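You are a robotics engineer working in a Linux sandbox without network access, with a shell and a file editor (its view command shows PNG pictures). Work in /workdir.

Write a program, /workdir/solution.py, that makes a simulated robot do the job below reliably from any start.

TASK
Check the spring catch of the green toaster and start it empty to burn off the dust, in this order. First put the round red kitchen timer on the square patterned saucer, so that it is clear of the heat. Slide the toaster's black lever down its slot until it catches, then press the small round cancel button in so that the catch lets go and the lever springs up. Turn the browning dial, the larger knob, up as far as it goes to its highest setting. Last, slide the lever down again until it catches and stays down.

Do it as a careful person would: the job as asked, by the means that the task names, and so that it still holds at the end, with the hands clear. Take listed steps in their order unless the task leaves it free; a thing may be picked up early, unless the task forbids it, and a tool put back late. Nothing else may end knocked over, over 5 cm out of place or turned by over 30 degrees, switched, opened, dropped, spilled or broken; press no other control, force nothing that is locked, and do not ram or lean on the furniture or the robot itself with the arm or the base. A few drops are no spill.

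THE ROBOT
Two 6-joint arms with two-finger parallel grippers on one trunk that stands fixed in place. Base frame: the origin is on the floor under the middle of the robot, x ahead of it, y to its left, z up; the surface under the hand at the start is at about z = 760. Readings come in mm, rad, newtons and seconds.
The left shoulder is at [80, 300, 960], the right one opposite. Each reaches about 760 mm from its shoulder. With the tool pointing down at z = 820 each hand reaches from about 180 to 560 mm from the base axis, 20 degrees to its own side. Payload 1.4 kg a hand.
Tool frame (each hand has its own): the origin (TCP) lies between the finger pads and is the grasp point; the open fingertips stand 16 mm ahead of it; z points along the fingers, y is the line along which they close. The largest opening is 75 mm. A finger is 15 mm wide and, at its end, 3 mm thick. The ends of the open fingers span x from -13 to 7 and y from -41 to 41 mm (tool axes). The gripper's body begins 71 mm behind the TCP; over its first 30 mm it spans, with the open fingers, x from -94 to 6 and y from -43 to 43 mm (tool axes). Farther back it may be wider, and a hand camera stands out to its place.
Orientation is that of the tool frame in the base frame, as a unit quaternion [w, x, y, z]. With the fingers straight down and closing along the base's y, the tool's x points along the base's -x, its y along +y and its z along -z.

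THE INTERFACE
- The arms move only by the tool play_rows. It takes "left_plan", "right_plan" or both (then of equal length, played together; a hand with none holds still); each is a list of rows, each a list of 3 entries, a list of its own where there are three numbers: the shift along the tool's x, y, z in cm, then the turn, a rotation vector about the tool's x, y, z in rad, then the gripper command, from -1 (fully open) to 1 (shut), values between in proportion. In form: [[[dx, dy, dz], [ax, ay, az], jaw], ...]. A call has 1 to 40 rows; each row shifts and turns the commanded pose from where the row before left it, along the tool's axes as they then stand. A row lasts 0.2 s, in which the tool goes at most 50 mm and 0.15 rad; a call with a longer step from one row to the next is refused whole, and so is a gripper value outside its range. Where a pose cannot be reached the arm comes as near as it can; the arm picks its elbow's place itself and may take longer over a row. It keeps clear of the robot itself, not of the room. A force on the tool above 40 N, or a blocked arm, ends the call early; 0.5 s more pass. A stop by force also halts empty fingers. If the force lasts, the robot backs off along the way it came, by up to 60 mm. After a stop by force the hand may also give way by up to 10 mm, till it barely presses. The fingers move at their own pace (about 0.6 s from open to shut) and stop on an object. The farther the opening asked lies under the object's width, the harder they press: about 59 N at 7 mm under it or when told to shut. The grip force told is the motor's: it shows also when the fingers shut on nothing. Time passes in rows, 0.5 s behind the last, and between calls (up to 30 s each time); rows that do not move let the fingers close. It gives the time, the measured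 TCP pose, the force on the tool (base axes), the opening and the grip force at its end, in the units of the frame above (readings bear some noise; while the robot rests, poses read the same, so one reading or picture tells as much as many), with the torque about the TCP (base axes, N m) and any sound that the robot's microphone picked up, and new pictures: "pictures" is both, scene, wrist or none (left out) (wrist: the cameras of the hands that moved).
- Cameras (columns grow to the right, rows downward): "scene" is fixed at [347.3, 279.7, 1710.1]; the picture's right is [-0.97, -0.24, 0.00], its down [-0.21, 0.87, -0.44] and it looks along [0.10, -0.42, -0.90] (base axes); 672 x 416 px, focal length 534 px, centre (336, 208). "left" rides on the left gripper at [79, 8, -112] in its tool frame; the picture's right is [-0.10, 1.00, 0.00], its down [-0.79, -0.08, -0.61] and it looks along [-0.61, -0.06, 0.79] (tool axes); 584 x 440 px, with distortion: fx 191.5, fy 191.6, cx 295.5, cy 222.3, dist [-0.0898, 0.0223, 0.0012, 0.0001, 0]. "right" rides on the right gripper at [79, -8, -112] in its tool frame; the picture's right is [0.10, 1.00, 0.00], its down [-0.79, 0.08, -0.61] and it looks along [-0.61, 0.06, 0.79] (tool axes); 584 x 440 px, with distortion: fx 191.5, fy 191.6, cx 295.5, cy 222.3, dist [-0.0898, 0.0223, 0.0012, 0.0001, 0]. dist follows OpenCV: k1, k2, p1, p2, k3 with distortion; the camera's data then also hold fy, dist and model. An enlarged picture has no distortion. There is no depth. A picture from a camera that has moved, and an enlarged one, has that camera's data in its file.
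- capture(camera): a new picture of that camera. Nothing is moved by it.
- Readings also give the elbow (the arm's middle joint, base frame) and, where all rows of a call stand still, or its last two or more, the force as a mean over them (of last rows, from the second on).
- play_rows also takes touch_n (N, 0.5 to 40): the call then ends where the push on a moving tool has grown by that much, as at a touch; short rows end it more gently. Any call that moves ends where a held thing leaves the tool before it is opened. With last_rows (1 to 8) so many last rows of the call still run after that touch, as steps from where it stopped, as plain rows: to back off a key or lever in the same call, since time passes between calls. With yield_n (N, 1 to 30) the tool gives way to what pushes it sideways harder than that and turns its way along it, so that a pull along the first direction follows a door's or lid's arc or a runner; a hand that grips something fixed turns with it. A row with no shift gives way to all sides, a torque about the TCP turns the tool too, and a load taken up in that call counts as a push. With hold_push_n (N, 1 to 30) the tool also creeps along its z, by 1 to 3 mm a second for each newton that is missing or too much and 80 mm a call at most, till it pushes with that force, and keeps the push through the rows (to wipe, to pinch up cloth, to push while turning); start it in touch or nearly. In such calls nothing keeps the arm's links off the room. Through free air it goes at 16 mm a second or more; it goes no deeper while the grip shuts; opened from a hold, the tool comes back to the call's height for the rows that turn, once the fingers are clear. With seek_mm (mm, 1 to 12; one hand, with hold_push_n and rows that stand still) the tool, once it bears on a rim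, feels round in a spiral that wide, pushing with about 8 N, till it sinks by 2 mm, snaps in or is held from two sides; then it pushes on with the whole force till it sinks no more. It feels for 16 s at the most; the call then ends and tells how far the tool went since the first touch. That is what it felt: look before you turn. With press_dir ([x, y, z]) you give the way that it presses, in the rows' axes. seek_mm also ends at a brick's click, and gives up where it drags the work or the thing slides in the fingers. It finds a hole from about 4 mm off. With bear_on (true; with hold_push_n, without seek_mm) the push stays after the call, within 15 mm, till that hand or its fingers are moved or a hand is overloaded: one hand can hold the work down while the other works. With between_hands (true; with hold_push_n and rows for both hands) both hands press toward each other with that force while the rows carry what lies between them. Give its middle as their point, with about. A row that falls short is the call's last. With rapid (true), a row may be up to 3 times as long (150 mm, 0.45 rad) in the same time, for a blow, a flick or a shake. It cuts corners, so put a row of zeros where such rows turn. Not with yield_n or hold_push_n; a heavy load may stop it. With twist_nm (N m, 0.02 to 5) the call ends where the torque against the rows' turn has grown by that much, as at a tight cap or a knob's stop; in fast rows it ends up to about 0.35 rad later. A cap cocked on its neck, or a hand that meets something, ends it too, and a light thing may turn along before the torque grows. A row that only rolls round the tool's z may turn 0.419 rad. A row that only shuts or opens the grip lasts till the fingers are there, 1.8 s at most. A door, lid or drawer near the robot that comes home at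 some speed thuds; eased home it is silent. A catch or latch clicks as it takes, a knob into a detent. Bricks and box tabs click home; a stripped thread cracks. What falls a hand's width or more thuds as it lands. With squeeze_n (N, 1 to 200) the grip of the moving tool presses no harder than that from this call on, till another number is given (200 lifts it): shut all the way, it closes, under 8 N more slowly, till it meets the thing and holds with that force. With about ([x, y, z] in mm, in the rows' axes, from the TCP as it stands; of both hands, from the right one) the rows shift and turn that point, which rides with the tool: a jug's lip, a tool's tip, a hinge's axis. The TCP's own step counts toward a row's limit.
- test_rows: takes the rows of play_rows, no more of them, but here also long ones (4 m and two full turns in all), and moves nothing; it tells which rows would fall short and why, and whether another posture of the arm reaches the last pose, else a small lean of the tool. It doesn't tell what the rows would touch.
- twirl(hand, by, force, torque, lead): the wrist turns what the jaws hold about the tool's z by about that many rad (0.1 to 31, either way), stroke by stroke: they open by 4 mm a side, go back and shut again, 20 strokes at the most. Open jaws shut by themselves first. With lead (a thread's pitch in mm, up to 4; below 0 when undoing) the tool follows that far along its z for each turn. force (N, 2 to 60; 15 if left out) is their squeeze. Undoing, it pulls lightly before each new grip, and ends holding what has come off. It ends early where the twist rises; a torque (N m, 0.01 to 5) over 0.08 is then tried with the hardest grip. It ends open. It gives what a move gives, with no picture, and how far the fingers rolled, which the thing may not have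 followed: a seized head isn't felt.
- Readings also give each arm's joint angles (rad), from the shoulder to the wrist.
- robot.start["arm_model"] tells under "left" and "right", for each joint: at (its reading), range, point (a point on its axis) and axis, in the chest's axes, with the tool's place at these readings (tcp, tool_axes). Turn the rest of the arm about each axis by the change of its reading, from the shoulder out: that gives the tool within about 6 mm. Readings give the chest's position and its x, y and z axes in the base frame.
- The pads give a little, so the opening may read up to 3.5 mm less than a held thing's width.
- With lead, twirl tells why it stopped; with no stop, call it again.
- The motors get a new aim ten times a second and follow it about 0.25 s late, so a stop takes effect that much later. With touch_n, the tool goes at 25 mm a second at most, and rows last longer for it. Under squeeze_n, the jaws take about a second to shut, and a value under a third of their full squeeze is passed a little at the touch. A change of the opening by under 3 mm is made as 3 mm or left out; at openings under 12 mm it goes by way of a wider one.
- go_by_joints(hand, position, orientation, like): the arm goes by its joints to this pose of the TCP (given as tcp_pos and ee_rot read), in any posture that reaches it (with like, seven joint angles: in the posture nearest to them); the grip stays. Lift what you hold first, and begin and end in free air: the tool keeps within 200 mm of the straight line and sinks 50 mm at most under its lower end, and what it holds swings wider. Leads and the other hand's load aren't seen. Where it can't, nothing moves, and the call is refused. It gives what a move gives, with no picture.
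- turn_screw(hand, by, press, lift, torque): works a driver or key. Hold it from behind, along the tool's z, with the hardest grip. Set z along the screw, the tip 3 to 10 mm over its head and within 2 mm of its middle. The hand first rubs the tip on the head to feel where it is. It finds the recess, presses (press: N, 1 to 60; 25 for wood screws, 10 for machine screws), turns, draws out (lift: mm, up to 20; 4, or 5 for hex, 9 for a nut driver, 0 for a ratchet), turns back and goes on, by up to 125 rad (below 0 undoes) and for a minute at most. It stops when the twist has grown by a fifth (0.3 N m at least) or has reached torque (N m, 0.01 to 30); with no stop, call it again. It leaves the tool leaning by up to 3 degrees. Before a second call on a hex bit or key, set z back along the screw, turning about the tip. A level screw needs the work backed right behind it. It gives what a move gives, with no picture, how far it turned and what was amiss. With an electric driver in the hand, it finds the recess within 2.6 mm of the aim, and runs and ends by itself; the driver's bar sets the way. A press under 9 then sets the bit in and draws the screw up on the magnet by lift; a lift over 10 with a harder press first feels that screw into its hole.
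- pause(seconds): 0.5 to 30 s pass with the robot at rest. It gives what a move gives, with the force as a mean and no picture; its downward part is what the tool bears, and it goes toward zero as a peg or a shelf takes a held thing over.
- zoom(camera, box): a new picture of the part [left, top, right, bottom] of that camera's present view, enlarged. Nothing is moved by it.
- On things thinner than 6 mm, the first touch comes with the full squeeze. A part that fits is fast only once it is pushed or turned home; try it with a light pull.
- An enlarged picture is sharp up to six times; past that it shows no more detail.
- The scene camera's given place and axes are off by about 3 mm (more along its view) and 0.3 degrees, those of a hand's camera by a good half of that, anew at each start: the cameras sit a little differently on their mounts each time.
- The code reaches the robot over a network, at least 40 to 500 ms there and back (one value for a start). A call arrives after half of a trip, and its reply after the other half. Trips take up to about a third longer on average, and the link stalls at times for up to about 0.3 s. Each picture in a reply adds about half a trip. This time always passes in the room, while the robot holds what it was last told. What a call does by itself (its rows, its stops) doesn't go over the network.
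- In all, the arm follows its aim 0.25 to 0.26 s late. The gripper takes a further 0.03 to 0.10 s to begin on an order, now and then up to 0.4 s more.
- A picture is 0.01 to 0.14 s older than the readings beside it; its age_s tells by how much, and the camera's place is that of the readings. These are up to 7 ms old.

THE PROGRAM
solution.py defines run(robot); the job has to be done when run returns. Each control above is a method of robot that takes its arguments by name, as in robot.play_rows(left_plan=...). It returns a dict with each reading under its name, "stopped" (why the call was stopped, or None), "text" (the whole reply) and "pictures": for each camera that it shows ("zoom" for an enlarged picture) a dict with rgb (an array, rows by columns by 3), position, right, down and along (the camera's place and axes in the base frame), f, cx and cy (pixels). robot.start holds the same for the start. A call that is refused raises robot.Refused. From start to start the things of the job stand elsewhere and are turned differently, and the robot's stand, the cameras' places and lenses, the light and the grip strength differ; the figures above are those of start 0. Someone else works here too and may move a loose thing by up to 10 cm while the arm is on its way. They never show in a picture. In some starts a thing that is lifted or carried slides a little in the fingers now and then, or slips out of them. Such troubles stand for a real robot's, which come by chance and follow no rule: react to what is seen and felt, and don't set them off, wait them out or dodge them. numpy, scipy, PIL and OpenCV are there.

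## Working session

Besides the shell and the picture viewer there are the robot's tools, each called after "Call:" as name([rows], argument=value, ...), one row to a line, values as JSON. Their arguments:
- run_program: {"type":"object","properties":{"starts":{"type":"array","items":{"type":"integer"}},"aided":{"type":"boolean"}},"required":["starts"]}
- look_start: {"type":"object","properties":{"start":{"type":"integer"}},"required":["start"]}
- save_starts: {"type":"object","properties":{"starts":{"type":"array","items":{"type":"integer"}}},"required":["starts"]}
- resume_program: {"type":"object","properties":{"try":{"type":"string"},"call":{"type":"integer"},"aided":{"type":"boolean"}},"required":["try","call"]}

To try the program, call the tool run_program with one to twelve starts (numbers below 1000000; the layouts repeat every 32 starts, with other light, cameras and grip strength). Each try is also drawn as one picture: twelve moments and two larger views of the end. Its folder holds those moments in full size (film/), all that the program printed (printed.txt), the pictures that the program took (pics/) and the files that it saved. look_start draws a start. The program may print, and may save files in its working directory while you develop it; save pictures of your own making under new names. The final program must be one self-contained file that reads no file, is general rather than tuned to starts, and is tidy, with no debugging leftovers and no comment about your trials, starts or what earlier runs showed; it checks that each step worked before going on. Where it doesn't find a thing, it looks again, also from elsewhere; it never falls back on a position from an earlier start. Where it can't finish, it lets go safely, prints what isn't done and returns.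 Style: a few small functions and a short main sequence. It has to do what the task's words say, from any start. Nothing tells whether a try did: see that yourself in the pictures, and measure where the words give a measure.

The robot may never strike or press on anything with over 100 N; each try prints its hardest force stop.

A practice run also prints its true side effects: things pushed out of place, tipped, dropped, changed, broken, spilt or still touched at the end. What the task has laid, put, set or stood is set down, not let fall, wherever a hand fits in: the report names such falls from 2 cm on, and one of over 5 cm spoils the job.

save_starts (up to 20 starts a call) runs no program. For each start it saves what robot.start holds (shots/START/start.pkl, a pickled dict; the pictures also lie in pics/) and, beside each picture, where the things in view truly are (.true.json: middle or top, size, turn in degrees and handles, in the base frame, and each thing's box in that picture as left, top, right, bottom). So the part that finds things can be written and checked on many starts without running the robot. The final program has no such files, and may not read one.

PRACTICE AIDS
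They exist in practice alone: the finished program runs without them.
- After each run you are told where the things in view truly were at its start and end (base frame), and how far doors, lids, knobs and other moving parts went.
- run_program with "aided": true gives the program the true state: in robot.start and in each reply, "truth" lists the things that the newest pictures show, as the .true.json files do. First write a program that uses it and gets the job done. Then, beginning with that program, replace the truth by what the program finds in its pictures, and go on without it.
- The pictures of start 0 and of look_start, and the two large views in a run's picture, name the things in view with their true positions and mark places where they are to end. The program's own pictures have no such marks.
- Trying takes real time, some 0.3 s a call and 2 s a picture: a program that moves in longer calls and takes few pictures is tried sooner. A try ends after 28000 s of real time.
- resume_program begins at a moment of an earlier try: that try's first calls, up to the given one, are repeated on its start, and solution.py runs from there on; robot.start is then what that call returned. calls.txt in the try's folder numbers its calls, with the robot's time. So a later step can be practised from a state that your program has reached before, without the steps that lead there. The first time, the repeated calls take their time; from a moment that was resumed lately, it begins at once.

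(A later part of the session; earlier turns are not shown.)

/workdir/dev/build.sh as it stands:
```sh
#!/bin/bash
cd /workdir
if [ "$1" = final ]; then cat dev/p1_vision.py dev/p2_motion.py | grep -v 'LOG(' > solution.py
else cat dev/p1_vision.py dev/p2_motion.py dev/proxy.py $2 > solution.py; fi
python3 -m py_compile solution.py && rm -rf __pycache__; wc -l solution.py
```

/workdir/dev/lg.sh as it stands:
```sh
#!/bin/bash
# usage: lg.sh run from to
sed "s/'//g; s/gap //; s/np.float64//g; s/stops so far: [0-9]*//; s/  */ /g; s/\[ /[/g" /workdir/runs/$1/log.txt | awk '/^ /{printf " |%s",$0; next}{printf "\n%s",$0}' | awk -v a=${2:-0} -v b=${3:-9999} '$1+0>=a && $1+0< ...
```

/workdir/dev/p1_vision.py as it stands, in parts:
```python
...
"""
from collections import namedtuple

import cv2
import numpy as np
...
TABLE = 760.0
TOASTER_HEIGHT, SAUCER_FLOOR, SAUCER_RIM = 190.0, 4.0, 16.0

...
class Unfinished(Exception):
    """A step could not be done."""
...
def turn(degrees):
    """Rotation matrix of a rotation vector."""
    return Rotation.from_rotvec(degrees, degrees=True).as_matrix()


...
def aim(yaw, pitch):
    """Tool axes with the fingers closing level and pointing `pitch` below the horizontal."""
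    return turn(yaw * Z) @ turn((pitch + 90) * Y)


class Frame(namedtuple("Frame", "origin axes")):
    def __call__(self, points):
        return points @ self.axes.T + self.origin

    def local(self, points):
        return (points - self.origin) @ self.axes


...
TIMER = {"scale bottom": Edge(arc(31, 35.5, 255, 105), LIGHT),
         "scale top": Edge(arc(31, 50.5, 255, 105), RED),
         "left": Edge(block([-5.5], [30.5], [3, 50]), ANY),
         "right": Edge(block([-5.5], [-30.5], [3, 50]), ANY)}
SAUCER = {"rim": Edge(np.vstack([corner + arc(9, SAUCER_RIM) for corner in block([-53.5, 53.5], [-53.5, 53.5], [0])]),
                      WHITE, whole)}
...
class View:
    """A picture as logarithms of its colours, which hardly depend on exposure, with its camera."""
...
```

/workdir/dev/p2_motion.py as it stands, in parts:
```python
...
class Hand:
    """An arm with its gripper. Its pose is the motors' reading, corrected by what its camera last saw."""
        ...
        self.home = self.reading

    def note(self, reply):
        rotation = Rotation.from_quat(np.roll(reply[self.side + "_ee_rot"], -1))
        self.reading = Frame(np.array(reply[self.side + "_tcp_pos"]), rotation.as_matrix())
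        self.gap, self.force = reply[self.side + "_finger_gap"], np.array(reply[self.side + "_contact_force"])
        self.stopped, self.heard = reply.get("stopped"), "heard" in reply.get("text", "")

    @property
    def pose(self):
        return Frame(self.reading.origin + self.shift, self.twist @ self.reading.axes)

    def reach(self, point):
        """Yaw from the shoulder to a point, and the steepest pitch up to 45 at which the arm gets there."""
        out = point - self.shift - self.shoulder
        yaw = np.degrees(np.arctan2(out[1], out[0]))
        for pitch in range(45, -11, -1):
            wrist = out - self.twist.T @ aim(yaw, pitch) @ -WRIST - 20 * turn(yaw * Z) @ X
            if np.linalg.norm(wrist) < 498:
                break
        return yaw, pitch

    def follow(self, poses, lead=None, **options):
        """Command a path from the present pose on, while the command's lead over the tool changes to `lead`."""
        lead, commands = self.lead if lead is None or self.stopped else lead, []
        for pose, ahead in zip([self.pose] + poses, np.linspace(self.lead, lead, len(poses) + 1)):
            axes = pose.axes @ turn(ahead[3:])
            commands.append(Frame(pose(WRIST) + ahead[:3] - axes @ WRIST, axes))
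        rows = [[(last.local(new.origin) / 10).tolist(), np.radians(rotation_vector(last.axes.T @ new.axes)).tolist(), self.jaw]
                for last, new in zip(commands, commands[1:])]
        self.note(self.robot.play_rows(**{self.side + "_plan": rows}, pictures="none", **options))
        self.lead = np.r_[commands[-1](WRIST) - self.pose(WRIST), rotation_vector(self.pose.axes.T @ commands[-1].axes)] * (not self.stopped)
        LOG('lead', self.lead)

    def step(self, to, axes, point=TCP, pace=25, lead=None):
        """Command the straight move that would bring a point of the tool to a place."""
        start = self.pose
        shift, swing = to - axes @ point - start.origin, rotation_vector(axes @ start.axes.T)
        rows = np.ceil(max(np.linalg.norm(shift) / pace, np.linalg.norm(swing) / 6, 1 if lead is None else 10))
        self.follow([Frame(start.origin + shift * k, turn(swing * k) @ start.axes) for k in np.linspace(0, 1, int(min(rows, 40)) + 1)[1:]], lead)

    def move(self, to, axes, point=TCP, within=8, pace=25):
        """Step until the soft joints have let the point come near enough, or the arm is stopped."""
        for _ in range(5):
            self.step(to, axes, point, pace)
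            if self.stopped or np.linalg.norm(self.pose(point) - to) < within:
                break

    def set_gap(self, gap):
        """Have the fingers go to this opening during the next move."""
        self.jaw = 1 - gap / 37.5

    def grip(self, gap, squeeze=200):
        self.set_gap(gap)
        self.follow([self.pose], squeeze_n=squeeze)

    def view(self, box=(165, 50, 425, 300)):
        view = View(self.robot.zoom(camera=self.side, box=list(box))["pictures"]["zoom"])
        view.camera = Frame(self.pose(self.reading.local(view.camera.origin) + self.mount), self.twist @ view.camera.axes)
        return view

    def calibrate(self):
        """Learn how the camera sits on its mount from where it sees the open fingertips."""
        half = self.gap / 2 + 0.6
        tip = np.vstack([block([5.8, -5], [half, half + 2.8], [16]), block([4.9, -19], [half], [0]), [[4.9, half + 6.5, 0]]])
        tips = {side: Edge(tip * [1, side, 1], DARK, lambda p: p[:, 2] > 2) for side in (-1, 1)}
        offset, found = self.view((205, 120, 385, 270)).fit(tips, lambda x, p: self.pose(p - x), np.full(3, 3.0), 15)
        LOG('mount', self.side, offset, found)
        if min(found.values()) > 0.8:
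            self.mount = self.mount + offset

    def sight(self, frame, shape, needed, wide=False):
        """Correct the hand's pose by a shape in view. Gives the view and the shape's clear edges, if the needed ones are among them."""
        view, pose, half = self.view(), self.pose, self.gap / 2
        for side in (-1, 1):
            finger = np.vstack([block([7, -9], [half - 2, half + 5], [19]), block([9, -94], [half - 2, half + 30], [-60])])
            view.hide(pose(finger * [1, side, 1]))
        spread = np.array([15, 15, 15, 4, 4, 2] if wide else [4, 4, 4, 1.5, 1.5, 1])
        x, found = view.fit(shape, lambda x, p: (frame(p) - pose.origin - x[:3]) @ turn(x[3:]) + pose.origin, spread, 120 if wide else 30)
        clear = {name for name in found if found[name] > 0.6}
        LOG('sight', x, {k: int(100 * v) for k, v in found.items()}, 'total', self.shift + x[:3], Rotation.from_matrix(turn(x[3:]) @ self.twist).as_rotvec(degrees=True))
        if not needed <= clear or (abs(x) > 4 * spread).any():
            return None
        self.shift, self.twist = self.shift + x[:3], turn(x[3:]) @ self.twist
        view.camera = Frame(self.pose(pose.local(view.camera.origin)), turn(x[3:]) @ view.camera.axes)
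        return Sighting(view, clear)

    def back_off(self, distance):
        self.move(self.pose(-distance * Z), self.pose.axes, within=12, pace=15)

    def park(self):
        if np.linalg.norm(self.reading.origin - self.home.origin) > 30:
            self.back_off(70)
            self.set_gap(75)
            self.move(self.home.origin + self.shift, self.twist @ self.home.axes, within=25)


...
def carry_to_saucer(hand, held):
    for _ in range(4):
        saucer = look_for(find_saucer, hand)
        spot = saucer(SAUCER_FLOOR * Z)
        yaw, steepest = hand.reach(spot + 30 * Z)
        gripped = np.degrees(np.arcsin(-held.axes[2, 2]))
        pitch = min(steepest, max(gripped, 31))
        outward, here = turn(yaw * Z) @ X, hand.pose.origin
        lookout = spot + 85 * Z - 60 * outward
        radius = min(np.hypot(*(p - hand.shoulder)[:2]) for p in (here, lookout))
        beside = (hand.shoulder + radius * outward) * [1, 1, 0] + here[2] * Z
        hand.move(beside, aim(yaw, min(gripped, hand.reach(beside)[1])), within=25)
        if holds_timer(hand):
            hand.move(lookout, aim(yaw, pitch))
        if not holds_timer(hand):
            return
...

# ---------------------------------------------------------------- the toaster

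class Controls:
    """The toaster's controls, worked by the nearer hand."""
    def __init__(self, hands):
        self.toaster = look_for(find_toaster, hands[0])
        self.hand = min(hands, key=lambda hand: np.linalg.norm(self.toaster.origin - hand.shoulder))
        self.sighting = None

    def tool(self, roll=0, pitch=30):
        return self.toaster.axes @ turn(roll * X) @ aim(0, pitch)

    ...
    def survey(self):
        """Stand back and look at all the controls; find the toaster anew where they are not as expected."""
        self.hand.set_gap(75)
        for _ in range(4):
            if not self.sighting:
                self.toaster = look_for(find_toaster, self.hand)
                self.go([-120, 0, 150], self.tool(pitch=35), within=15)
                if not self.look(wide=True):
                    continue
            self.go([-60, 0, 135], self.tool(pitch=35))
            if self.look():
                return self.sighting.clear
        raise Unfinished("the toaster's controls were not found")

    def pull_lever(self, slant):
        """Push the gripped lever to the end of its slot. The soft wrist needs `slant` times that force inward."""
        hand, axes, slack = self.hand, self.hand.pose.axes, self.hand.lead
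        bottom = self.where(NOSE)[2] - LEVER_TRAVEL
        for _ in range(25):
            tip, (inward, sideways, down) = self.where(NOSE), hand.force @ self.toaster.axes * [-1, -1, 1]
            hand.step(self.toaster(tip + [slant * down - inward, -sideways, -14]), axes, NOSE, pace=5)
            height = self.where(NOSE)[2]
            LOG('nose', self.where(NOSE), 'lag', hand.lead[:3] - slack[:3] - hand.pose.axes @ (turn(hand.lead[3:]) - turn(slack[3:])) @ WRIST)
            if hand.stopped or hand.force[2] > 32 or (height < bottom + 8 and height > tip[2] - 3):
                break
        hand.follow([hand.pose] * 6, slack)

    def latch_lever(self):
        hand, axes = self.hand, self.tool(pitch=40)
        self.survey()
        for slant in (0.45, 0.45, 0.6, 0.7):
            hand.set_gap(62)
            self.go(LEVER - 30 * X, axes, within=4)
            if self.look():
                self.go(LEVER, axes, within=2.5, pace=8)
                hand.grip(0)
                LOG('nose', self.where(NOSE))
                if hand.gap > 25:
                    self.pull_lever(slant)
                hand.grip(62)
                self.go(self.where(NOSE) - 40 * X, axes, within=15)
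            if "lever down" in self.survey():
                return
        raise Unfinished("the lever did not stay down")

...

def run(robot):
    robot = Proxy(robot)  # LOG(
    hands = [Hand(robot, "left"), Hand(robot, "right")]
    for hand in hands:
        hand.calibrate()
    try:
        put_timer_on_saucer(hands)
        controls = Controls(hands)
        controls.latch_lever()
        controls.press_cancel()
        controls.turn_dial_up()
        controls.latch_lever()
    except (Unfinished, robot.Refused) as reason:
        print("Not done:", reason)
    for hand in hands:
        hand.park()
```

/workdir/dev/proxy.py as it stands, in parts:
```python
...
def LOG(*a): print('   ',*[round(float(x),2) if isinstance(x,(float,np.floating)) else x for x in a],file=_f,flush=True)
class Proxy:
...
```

View /workdir/runs/013_start41/film.png

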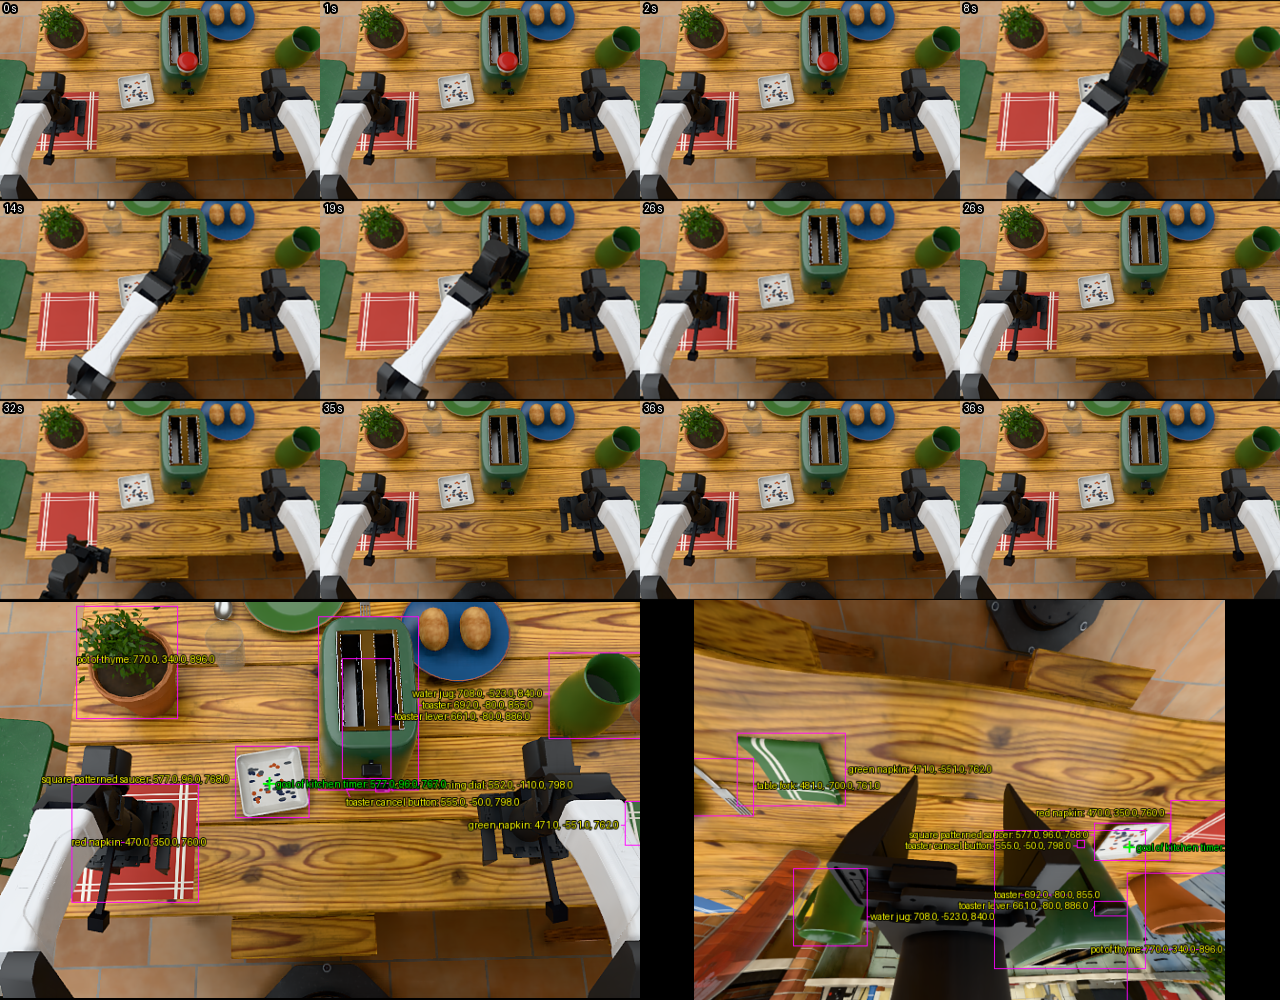

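```bash
cd /workdir; dev/lg.sh 013_start33 38 56 200; echo; echo; dev/lg.sh 013_start38 42 54 200; echo;echo; dev/lg.sh 013_start46 44 52 200; echo; echo; dev/lg.sh 013_start39 10 46 200
```

```text
38 t52.2 r 3 [536.9 -122.6 909.7] F [-6.6 -2.3 -1.2] 74.9 e108  | lead [3.7 1. -1.2 0.3 1. 0.3]
39 zoom right  | sight [3.6 5.2 3. -0.1 1.4 -0.2] {dial: 95, button: 100, slot: 100, plinth: 100, lever up: 90, lever down: 0} total [-0.9 -7.2 -7.6] [-3.2 0.4 0.6]
40 t53.9 r 2 [554.3 -131.9 930.9] F [-7.1 -1.5 -0.2] 62.0 e97  | lead [5.6 3.8 -2.2 0.2 0.9 -0. ]
41 zoom right  | sight [3.9 0.8 -0.3 0. 1. 0.1] {dial: 95, button: 100, slot: 100, plinth: 100, lever up: 96, lever down: 0} total [3. -6.4 -7.9] [-3.1 1.4 0.7]
42 t56.1 r 4 [583.2 -126.8 930.2] F [-9.5 -2.4 -1.2] 62.0 e89  | lead [3.6 1.5 -3.1 0.3 0.5 -0.3]
43 t57.1 r 1 [583.7 -128. 930.5] F [1.9 2.1 1.7] 62.0 e89  | lead [1.3 -0.4 -4.1 0.2 0.2 -0.4]
44 t58.8 r 1 [583.5 -129.3 929.8] F [4.7 2.4 3.3] 33.5 e89  | lead [1.9 -0.4 -3.1 -0.1 0.3 -0.2] | nose [-7. 0.2 155.4]
45 t60.4 r 4 [583.5 -129.1 928.1] F [-6.8 -1.4 5.4] 33.5 e89 lev=0.4  | lead [7.7 1.9 -15.7 -0. 0.2 -0.1] | nose [-7. 0.4 153.6] lag [6.2 2.2 -12.3]
46 t61.9 r 3 [583.7 -128.9 918. ] F [-3.4 0.2 7.5] 33.5 e91 lev=10.5  | lead [4.1 1. -18.8 0.1 0.5 -0. ] | nose [-6.8 0.7 143.7] lag [1.6 0.6 -16.2]
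47 t63.3 r 3 [583.8 -128.7 908.3] F [-13.7 -4.4 7.3] 33.5 e92 lev=19.4  | lead [5.7 2.1 -21.7 0.4 1. -0. ] | nose [-6.7 0.9 134. ] lag [1.5 0.7 -20.4]
48 t64.9 r 4 [583.1 -128.5 900.3] F [-1.7 0.1 9.8] 33.5 e95 lev=27.6  | lead [2.7 -0.8 -21.9 0.8 3. -0.1] | nose [-7.2 1.1 126.4] lag [-8.2 -3.8 -26.2]
49 t66.3 r 3 [583.4 -128.5 893.6] F [-17.7 -7.3 9.1] 33.5 e94 lev=33.1  | lead [7.5 -0.5 -26.8 0.8 3.7 -0.1] | nose [-7.1 1. 119.4] lag [-5.9 -3.7 -32.6]
50 t68.1 r 5 [583.2 -129. 885.6] F [-1.5 1.6 10.2] 33.5 e97 lev=41.3  | lead [1.3 -6.1 -26.5 1. 5.9 -0.2] | nose [-7.1 0.6 111.8] lag [-19.3 -10.5 -38.3]
51 t69.5 r 3 [583.6 -128.6 879.2] F [-15. -5.4 11.4] 33.5 e95 lev=46.6  | lead [4.7 -5. -33.1 1. 6. -0.3] | nose [-6.9 0.9 104.8] lag [-17. -9.2 -44.5]
52 t71.1 r 4 [583. -128.7 871.6] F [-2.2 1.3 13.6] 33.5 e98 lev=54.3  | lead [1.7 -8.8 -34.1 1.3 8. -0.6] | nose [-7.3 0.9 97.7] lag [-26.3 -14.6 -50.8]
53 t72.7 r 3 [584.2 -128.2 853.6] F [0. 0.7 2.4] 33.5 e96 lev=74.6 , the hardest at 48 N stopped in row 3 (right hand): the force on the tool passed its limit at 48 N (the readings are from after the 
54 t74.8 r 6 [584.2 -128.1 853.6] F [-1.9 -0.6 1.4] 33.5 e96 , the hardest at 48 N  | lead [0. -0.7 0. -0.2 0. -0.1]
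55 t76.0 r 1 [583.7 -127.7 853.9] F [-1.6 -0.5 0.3] 61.6 e96 lev=75.4 , the hardest at 48 N  | lead [0.5 -0.5 -0.3 0. -0. 0. ]
56 t77.2 r 2 [543.5 -129.9 844.1] F [7.1 2. -1.4] 61.6 e108 , the hardest at 48 N  | lead [-2.9 0.4 6.5 -0.3 -1.1 0.1]


42 t50.8 r 1 [584.9 -131.1 919.8] F [-5. -1.7 0.2] 33.7 e85  | lead [1.9 -0.9 1.7 -0.2 0.1 0.1] | nose [-8.3 0.6 154.4]
43 t52.0 r 3 [584.8 -131.4 916. ] F [3.2 3.2 5.7] 33.7 e87 lev=3.3  | lead [0.8 -1.9 -5.4 -0.2 1.2 -0. ] | nose [-8.3 0.3 150.9] lag [-4.8 -1.4 -10.2]
44 t53.5 r 4 [585.1 -130.8 912. ] F [-13. -5.4 5. ] 33.7 e86 lev=6.5  | lead [7.6 0.7 -14.1 -0.2 1.6 -0. ] | nose [-8.1 0.9 146.7] lag [0.7 1.2 -19.8]
45 t55.0 r 4 [584.6 -131.3 902.8] F [0.7 3.3 8.3] 33.7 e89 lev=15.5  | lead [2.2 -2.8 -14.7 0.1 3.1 -0.2] | nose [-8.4 0.4 137.8] lag [-9.5 -3.7 -24.5]
46 t56.3 r 3 [585. -131.1 897.4] F [-12.3 -4.3 8.3] 33.7 e89 lev=20.5  | lead [9.3 1.4 -20.6 0.4 4. -0.3] | nose [-8.1 0.6 132.2] lag [-5.5 -0.6 -32.4]
47 t57.7 r 4 [584.4 -130.9 891.8] F [-3.2 2. 9.7] 33.7 e91 lev=25.7  | lead [5.9 -1.7 -24.9 0.6 5.3 -0.5] | nose [-8.6 0.8 126.8] lag [-13.6 -5. -40.4]
48 t59.0 r 3 [584.5 -130.6 881.3] F [-14.7 -4.1 9.8] 33.7 e90 lev=36.2  | lead [7.8 0. -27.5 0.6 5.5 -0.5] | nose [-8.7 1.1 116. ] lag [-12.7 -3.3 -43. ]
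49 t60.5 r 4 [584.2 -131. 873.2] F [-2.4 1.8 12.5] 33.7 e93 lev=43.9  | lead [3.9 -2.3 -28.2 0.9 7.4 -0.8] | nose [-8.8 0.7 108.3] lag [-22.7 -7. -48.8]
50 t61.8 r 3 [584.3 -130.5 866.2] F [-13.7 -4.5 13.4] 33.7 e92 lev=50.4  | lead [8.4 -1.1 -33.8 0.9 7.8 -0.9] | nose [-8.9 1.1 100.9] lag [-20. -5.8 -54.5]
51 t63.2 r 4 [584. -130.8 860.1] F [-5.4 0.5 16.1] 33.7 e93 lev=56.1  | lead [4.7 -4.5 -38.5 1.1 8.9 -1.1] | nose [-9.1 0.9 95. ] lag [-27.4 -10.1 -62.1]
52 t64.4 r 3 [584.9 -130.5 843.6] F [-1.4 -0.7 1.4] 33.7 e93 lev=74.4 , the hardest at 40 N stopped in row 3 (right hand): the force on the tool passed its limit at 40 N (the readings are from after t
53 t66.3 r 6 [584.9 -130.3 843.6] F [-1. -0.9 1.2] 33.7 e93 , the hardest at 40 N  | lead [0. -0.2 0. 0. 0. 0. ]
54 t67.4 r 1 [584.4 -130.6 843.1] F [-2.3 -1. 0.1] 61.5 e93 lev=75.4 , the hardest at 40 N  | lead [-0.3 0.6 -0.2 0.1 -0.3 -0. ]


44 t48.6 r 3 [586.8 -83.3 911. ] F [0.8 0.1 5. ] 33.5 e77 lev=2.0  | lead [3.1 0.2 -3.8 0.5 0.3 -0.4] | nose [-8.8 0.8 150.1] lag [2.6 0.6 -11.6]
45 t49.9 r 3 [587.3 -83.9 904.5] F [-5.3 -2.3 5.6] 33.5 e77 lev=7.6  | lead [5.6 0.9 -11.3 0.5 0.3 -0.4] | nose [-8.3 0.2 143.5] lag [5.2 1.3 -19.1]
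46 t51.1 r 3 [587.2 -84. 892.1] F [-1.3 -0.6 7.5] 33.5 e80 lev=20.2  | lead [4.6 -1.3 -11.5 0.5 0.8 -0.4] | nose [-8.4 0.1 131.3] lag [2.5 -0.9 -20.7]
47 t52.3 r 3 [587.7 -84.2 882.9] F [-9.6 -4.1 7.5] 33.5 e81 lev=29.0  | lead [7.5 -1.7 -15.2 0.5 1.2 -0.4] | nose [-7.9 -0.1 122. ] lag [4.1 -1.3 -25.3]
48 t53.7 r 4 [587.6 -84.2 873.2] F [-1.7 0.6 8.3] 33.5 e83 lev=38.5  | lead [6.2 -5.3 -15.3 0.6 2.7 -0.5] | nose [-7.8 -0.1 112.6] lag [-2. -5.4 -29.5]
49 t54.9 r 3 [587.6 -84.1 863.7] F [-12.7 -5.1 7.6] 33.5 e83 lev=47.5  | lead [10.9 -4.1 -17.3 0.8 3.4 -0.4] | nose [-7.9 0. 102.9] lag [0. -4.9 -33.3]
50 t56.3 r 4 [587.3 -84.2 856.6] F [-1. 2.6 10.1] 33.5 e85 lev=54.2  | lead [7.7 -7.6 -19.1 1.1 5.2 -0.5] | nose [-8.1 -0. 96.1] lag [-9. -9.8 -39.8]
51 t57.6 r 3 [587.3 -83.7 837.9] F [-1.4 -0.1 2.8] 33.5 e84 lev=74.5 , the hardest at 40 N stopped in row 3 (right hand): the force on the tool passed its limit at 40 N (the readings are from after th
52 t59.4 r 6 [587.3 -83.7 837.9] F [-1.3 0.1 1.3] 33.5 e84 lev=74.6 , the hardest at 40 N  | lead [-0.3 -0. -0.3 -0. -0.1 -0. ]


10 t9.4 l 3 [626.7 -119.7 990.9] F [-12.6 8.6 -0.6] 75.0 e56  | lead [2.6 0.9 -8.1 -0.2 0.9 -0.1]
11 t10.3 l 1 [628.2 -118.7 991.2] F [1.1 -1.3 2. ] 75.0 e55  | lead [2. 1.3 -8.3 -0.2 0.8 0.3]
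12 t11.6 l 3 [641.3 -127.7 986.6] F [-9.4 5.8 -0.7] 75.0 e45  | lead [2.3 0.7 -9.1 -0.3 0.7 0.3]
13 t12.8 l 1 [640.6 -128.4 986.7] F [0.1 0. 0.8] 61.0 e45 tim=[645.0, -128.0, 967.0]  | lead [2.7 0.9 -9.2 -0.4 0.7 0.3] | held [27.2 0. 9.3] 61.0
14 t14.4 l 5 [642.8 -122.6 989. ] F [6.3 -4.5 -2.2] 61.0 e46 tim=[646.0, -124.0, 967.0]  | lead [-4. 2.1 14. 0.1 -4.1 0.3]
15 t16.2 l 5 [643.8 -122.5 1039.4] F [-3.2 1.8 -1.6] 33.4 e47 tim=[646.0, -123.0, 967.0] stopped in row 5 (left hand): the held thing left the tool; the commanded pose is now the measured one stopped 
16 t17.5 l 1 [643.6 -122.8 1041.1] F [0.2 0.4 0.7] 75.0 e47  | lead [0.5 0.5 -1.3 0.1 0.1 0.1]
17 t19.1 l 5 [591.1 -80.7 1041.8] F [9.3 -6.4 1.3] 75.0 e79  | lead [-2.9 0.8 7.6 0.3 -0.8 0.1]
18 t20.1 l 1 [588.8 -80.3 1054.9] F [0.7 -0.7 1. ] 75.0 e79  | lead [-3.6 -1.7 7.8 0.2 -0.6 0. ]
19 t24.5 l 19 [397.4 276.3 853. ] F [-2.1 -1.1 1.6] 75.0 e99  | lead [2.3 18.7 39. -0.6 0.7 0.3]
20 t25.5 l 2 [395.3 304.8 873.7] F [-2.6 -0.5 -1.5] 75.0 e94  | lead [0.7 13.3 51.1 -0.8 -0.4 0.4]
21 capture scene  | timer 0.86 [650. -124. 1002.]
22 capture scene  | saucer 0.89 [706. 54. 776.]
23 t30.4 l 18 [573.9 -44.6 1062.7] F [-8.5 5.5 -2.5] 75.0 e79  | lead [0.1 -7.3 3.5 0.4 -0.4 0.6]
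24 t31.6 l 3 [570.5 -77.4 1028. ] F [0.3 0.7 3.3] 75.0 e82  | lead [1.2 -1.4 -5.2 0. 0.6 -0.1]
25 t32.5 l 1 [569.1 -73.6 1013.2] F [1.6 -1.3 2.3] 75.0 e84  | lead [2.6 2.7 -2.9 -0.1 0.7 -0.5]
26 zoom left  | sight [-2.2 -2.6 0.8 -0. -0.2 0. ] {scale bottom: 100, scale top: 100, left: 100, right: 85} total [3.9 -4.4 -7.2] [7. -1.8 0.6]
27 t34.1 l 2 [604.8 -94.5 999.6] F [-10.9 6.5 -0.5] 75.0 e71  | lead [4.9 4.2 -1.5 -0.4 1. -0.5]
28 zoom left  | sight [1.6 0.6 -0.7 0.2 0. 0.2] {scale bottom: 100, scale top: 85, left: 96, right: 92} total [5.6 -3.7 -7.9] [7.2 -1.7 0.8] | pick -35.6 17
29 t35.6 l 3 [630.3 -111.9 993.4] F [-13. 8.8 -2.5] 75.0 e57  | lead [5.8 6.1 -2.8 -0.2 1.2 -0.6]
30 t36.4 l 1 [632.1 -109.8 992.6] F [-5. 2.8 -0.1] 75.0 e56  | lead [4.3 6.5 -4.8 -0. 1.1 -0.5]
31 t37.3 l 1 [631.6 -110.3 992.2] F [1.6 0. 1.5] 75.0 e56  | lead [3.2 7.2 -6.6 0.1 0.9 -0.5]
32 t38.5 l 3 [643.3 -120.1 986.2] F [-10.4 7.3 -0.7] 75.0 e48  | lead [4.5 6.6 -6. 0.1 1.1 -0.4]
33 t39.8 l 1 [643.1 -120.9 986.3] F [-14.2 9.9 1. ] 61.0 e47 tim=[648.0, -120.0, 967.0] tdial=0.1  | lead [4.1 7.2 -6.9 -0. 0.9 -0.3] | held [26.9 0. 9. ] 61.0
34 t41.4 l 5 [643.7 -117.6 988.6] F [-5. 2.4 -3.4] 61.0 e47 tim=[647.0, -119.0, 967.0] tilt=1  | lead [-1.6 9.1 18.8 0.1 -3.4 0.2]
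35 t43.0 l 5 [645.7 -112.6 1025.3] F [10.6 -7.8 -0.8] 61.0 e46 tim=[650.0, -115.0, 1003.0] tilt=4  | lead [-4.8 3. 18.9 0.2 -4.8 0.5]
36 capture scene  | saucer 0.68 [706. 56. 776.]
37 t45.7 l 8 [646.5 85. 1010.3] F [11.1 -4. -2.2] 61.0 e86 tim=[649.0, 86.0, 991.0] tilt=1 tdial=-0.0  | lead [-4.4 2.3 36.4 0.8 -4.2 0.3]
38 t47.7 l 7 [639.7 63. 871.6] F [-3.5 1.2 -0.8] 61.0 e84 tim=[640.0, 68.0, 855.0] tilt=13  | lead [4.5 17.6 27.6 0.6 -2.4 0.2]
39 t48.6 l 1 [643.6 75.4 854.5] F [-7.1 1.3 0.8] 61.0 e83 tim=[643.0, 77.0, 838.0] tilt=14  | lead [5. 22. 30.2 0.4 -2.3 0.2]
40 zoom left  | sight [5.6 5.2 -1.2 -0.1 0.6 -5.9] {rim: 96} total [11.2 1.5 -9.1] [7. -1.4 -5.1] | place -21.14 31 17.0
41 t51.2 l 5 [703.2 57.7 836.3] F [-14.1 6.5 0.1] 61.0 e56 tim=[703.0, 62.0, 819.0]  | lead [2.5 15.8 27.7 0.1 -2.1 -0.1]
42 t52.1 l 1 [701.5 51.9 833.3] F [-0.1 -0.3 -1.8] 61.0 e55 tim=[701.0, 57.0, 815.0] tilt=15  | lead [1.5 15.5 27.9 -0.1 -2.1 -0.4]
43 t54.5 l 9 [700.1 47.1 804.3] F [-0.8 0.8 2. ] 61.0 e57 tim=[700.0, 52.0, 787.0] tilt=14  | lead [0.8 21.2 19. -0.1 -1.1 -0.4] | foot [-0.1 -5.3 -4.1]
44 t55.6 l 1 [702. 46. 806.9] F [-1.5 1.2 1.3] 75.0 e57 tim=[702.0, 52.0, 781.0] tilt=0  | lead [1.2 21.6 19.2 0. -0.3 -0.2] | foot [2.2 -6.6 -1.6]
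45 t56.4 l 1 [701.9 46. 806.9] F [-2. 1.2 1.3] 75.0 e57  | lead [1.3 21.6 19.2 0. -0.3 -0.2]
46 t58.1 l 5 [644.2 66.7 827.8] F [7.8 -2. -3.1] 75.0 e85  | lead [0.4 23.5 30.5 0. -0.9 -0.3]
```

```bash
cd /workdir; python3 - <<'E'
p='dev/p2_motion.py'; s=open(p).read()
a=s.index("    def back_off(self, distance):"); b=s.index("# ---------------------------------------------------------------- the toaster")
s=s[:a]+'''    @property
    def holds_timer(self):
        return self.jaw == 1 and 54 < self.gap < 66

    def park(self):
        """Back away and clear the work place, keeping a held timer upright."""
        if np.linalg.norm(self.reading.origin - self.home.origin) > 30:
            self.move(self.pose(-70 * Z), self.pose.axes, within=12, pace=15)
            if self.holds_timer:
                self.move(self.home.origin + [70, 0, 70], aim(0, pitch_of(self.pose.axes)), within=25)
            else:
                self.set_gap(75)
                self.move(self.home.origin + self.shift, self.twist @ self.home.axes, within=25)


Sighting = namedtuple("Sighting", "view clear")


def views(hands):
    """The scene camera's view, then again with the arms out of its way, then each free hand's view from above."""
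    for _ in range(2):
        yield View(hands[0].robot.capture(camera="scene")["pictures"]["scene"])
        for hand in hands:
            hand.park()
    for hand in hands:
        if not hand.holds_timer:
            hand.move(np.array([420, 0.45 * hand.shoulder[1], 1100]), aim(-0.06 * hand.shoulder[1], 52), within=25)
            view = hand.view((40, 0, 544, 380))
            hand.park()
            yield view


def look_for(find, hands):
    for view in views(hands):
        found = find(view)
        if found is not None:
            return found
    raise Unfinished("the " + find.__name__.split("_")[1] + " was not found")


# ---------------------------------------------------------------- the timer

def pick_timer(hand, foot):
    """Grip the timer from the side and lift it. Gives its frame in the tool's, or None if that failed."""
    waist = foot + 28 * Z
    for distance, wide in ((95, True), (50, False)):
        yaw, pitch = hand.reach(waist)
        axes = aim(yaw, pitch)
        hand.move(waist, axes, distance * Z, within=15 if wide else 4)
        if not hand.sight(Frame(foot, turn(yaw * Z)), TIMER, {"scale bottom", "scale top"}, wide):
            return None
    LOG('pick', yaw, pitch)
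    hand.move(waist, axes, 18 * Z, within=2, pace=12)
    hand.move(waist, axes, within=2.5, pace=8)
    hand.grip(0, squeeze=35)
    held = Frame(hand.pose.local(foot) * [1, 0, 1], axes.T)
    LOG('held', held.origin, hand.gap)
    if hand.holds_timer:
        hand.move(waist + 45 * Z, aim(yaw, min(pitch, hand.reach(waist + 50 * Z)[1])), within=20, pace=10)
    return held if hand.holds_timer else None


def placing_axes(hand, held, saucer):
    """Tool axes within reach that keep the timer as upright as they can with the camera clear of the table."""
    yaw, steepest = hand.reach(saucer(34 * Z))
    return aim(yaw, min(steepest, max(pitch_of(held.axes.T), 31)))


def carry(hand, held, saucer):
    """Swing the timer round the shoulder, clear of the toaster, and lower it until the saucer is in view."""
    yaw, _ = hand.reach(saucer.origin)
    outward, here = turn(yaw * Z) @ X, hand.pose.origin
    lookout = saucer(90 * Z) - 60 * outward
    radius = min(np.hypot(*(point - hand.shoulder)[:2]) for point in (here, lookout))
    beside = (hand.shoulder + radius * outward) * [1, 1, 0] + here[2] * Z
    hand.move(beside, aim(yaw, min(pitch_of(held.axes.T), hand.reach(beside)[1])), within=25)
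    if hand.holds_timer:
        hand.move(lookout, placing_axes(hand, held, saucer))


def set_down(hand, held, saucer):
    axes = placing_axes(hand, held, saucer)
    spot = saucer(SAUCER_FLOOR * Z) + TIMER_RADIUS * np.linalg.norm((axes @ held.axes @ Z)[:2]) * Z
    LOG('place', pitch_of(axes), pitch_of(held.axes.T))
    hand.move(spot + 25 * Z, axes, held.origin, within=4, pace=15)
    if hand.holds_timer:
        hand.step(spot - 16 * Z - 5 * axes @ Z * [1, 1, 0], axes, held.origin, pace=5)
    LOG('foot', hand.pose(held.origin) - spot)


def deliver(hand, held, saucer, hands):
    """Set the timer on the saucer, or where the saucer was last seen if it is not found again."""
    for _ in range(3):
        carry(hand, held, saucer)
        if not hand.holds_timer or hand.sight(saucer, SAUCER, {"rim"}, wide=True):
            break
        with suppress(Unfinished):
            saucer = look_for(find_saucer, hands)
    else:
        carry(hand, held, saucer)
    if hand.holds_timer:
        set_down(hand, held, saucer)


def put_timer_on_saucer(hands):
    for _ in range(6):
        foot, saucer = look_for(find_timer, hands), look_for(find_saucer, hands)
        if np.linalg.norm(foot - saucer.origin) < 22:
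            return
        hand = nearer(hands, saucer)
        held = pick_timer(hand, foot)
        if held:
            deliver(hand, held, saucer, hands)
        hand.grip(75)
        hand.park()
    raise Unfinished("the timer would not stay on the saucer")


'''+s[b:]
s=s.replace('''def views(hands):''','''def nearer(hands, frame):
    return min(hands, key=lambda hand: np.linalg.norm(frame.origin - hand.shoulder))


def views(hands):''')
s=s.replace('''        self.toaster = look_for(find_toaster, hands[0])
        self.hand = min(hands, key=lambda hand: np.linalg.norm(self.toaster.origin - hand.shoulder))
        self.sighting = None
''','''        self.hands, self.hand, self.toaster, self.sighting = hands, None, None, None
''')
s=s.replace('''        self.hand.set_gap(75)
        for _ in range(4):
            if not self.sighting:
                self.toaster = look_for(find_toaster, self.hand)
''','''        for _ in range(4):
            if not self.sighting:
                self.toaster = look_for(find_toaster, self.hands)
                self.hand = self.hand or nearer(self.hands, self.toaster)
            self.hand.set_gap(75)
            if not self.sighting:
''')
s=s.replace('''        hand, axes = self.hand, self.tool(pitch=40)
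        self.survey()
''','''        self.survey()
        hand, axes = self.hand, self.tool(pitch=40)
''')
s=s.replace("tip + [slant * down - inward, -sideways, -14]","tip + [0.4 * (slant * down - inward), -0.6 * sideways, -9]").replace("for _ in range(25):\n            tip,","for _ in range(30):\n            tip,").replace("height > tip[2] - 3","height > tip[2] - 2")
a=s.index("def run(robot):")
s=s[:a]+'''def run(robot):
    robot = Proxy(robot)  # LOG(
    hands = [Hand(robot, "left"), Hand(robot, "right")]
    controls = Controls(hands)
    steps = [("put the timer on the saucer", lambda: put_timer_on_saucer(hands)),
             ("try the catch", controls.latch_lever),
             ("press the cancel button", controls.press_cancel),
             ("turn the dial up", controls.turn_dial_up),
             ("start the toaster", controls.latch_lever)]
    try:
        for hand in hands:
            hand.calibrate()
        while steps:
            steps[0][1]()
            steps.pop(0)
    except (Unfinished, robot.Refused) as reason:
        print(f"Stopped: {reason}. Not done:", ", ".join(name for name, _ in steps))
    for hand in hands:
        hand.park()
'''
open(p,'w').write(s)
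p='dev/p1_vision.py'; s=open(p).read()
s=s.replace("from collections import namedtuple\n","from collections import namedtuple\nfrom contextlib import suppress\n")
s=s.replace("TOASTER_HEIGHT, SAUCER_FLOOR, SAUCER_RIM = 190.0, 4.0, 16.0","TOASTER_HEIGHT, TIMER_RADIUS, SAUCER_FLOOR, SAUCER_RIM = 190.0, 31.0, 4.0, 16.0")
s=s.replace('''class Frame(namedtuple''','''def pitch_of(axes):
    return np.degrees(np.arcsin(-axes[2, 2]))


class Frame(namedtuple''')
open(p,'w').write(s)
E
dev/build.sh
```

```text
601 solution.py
```

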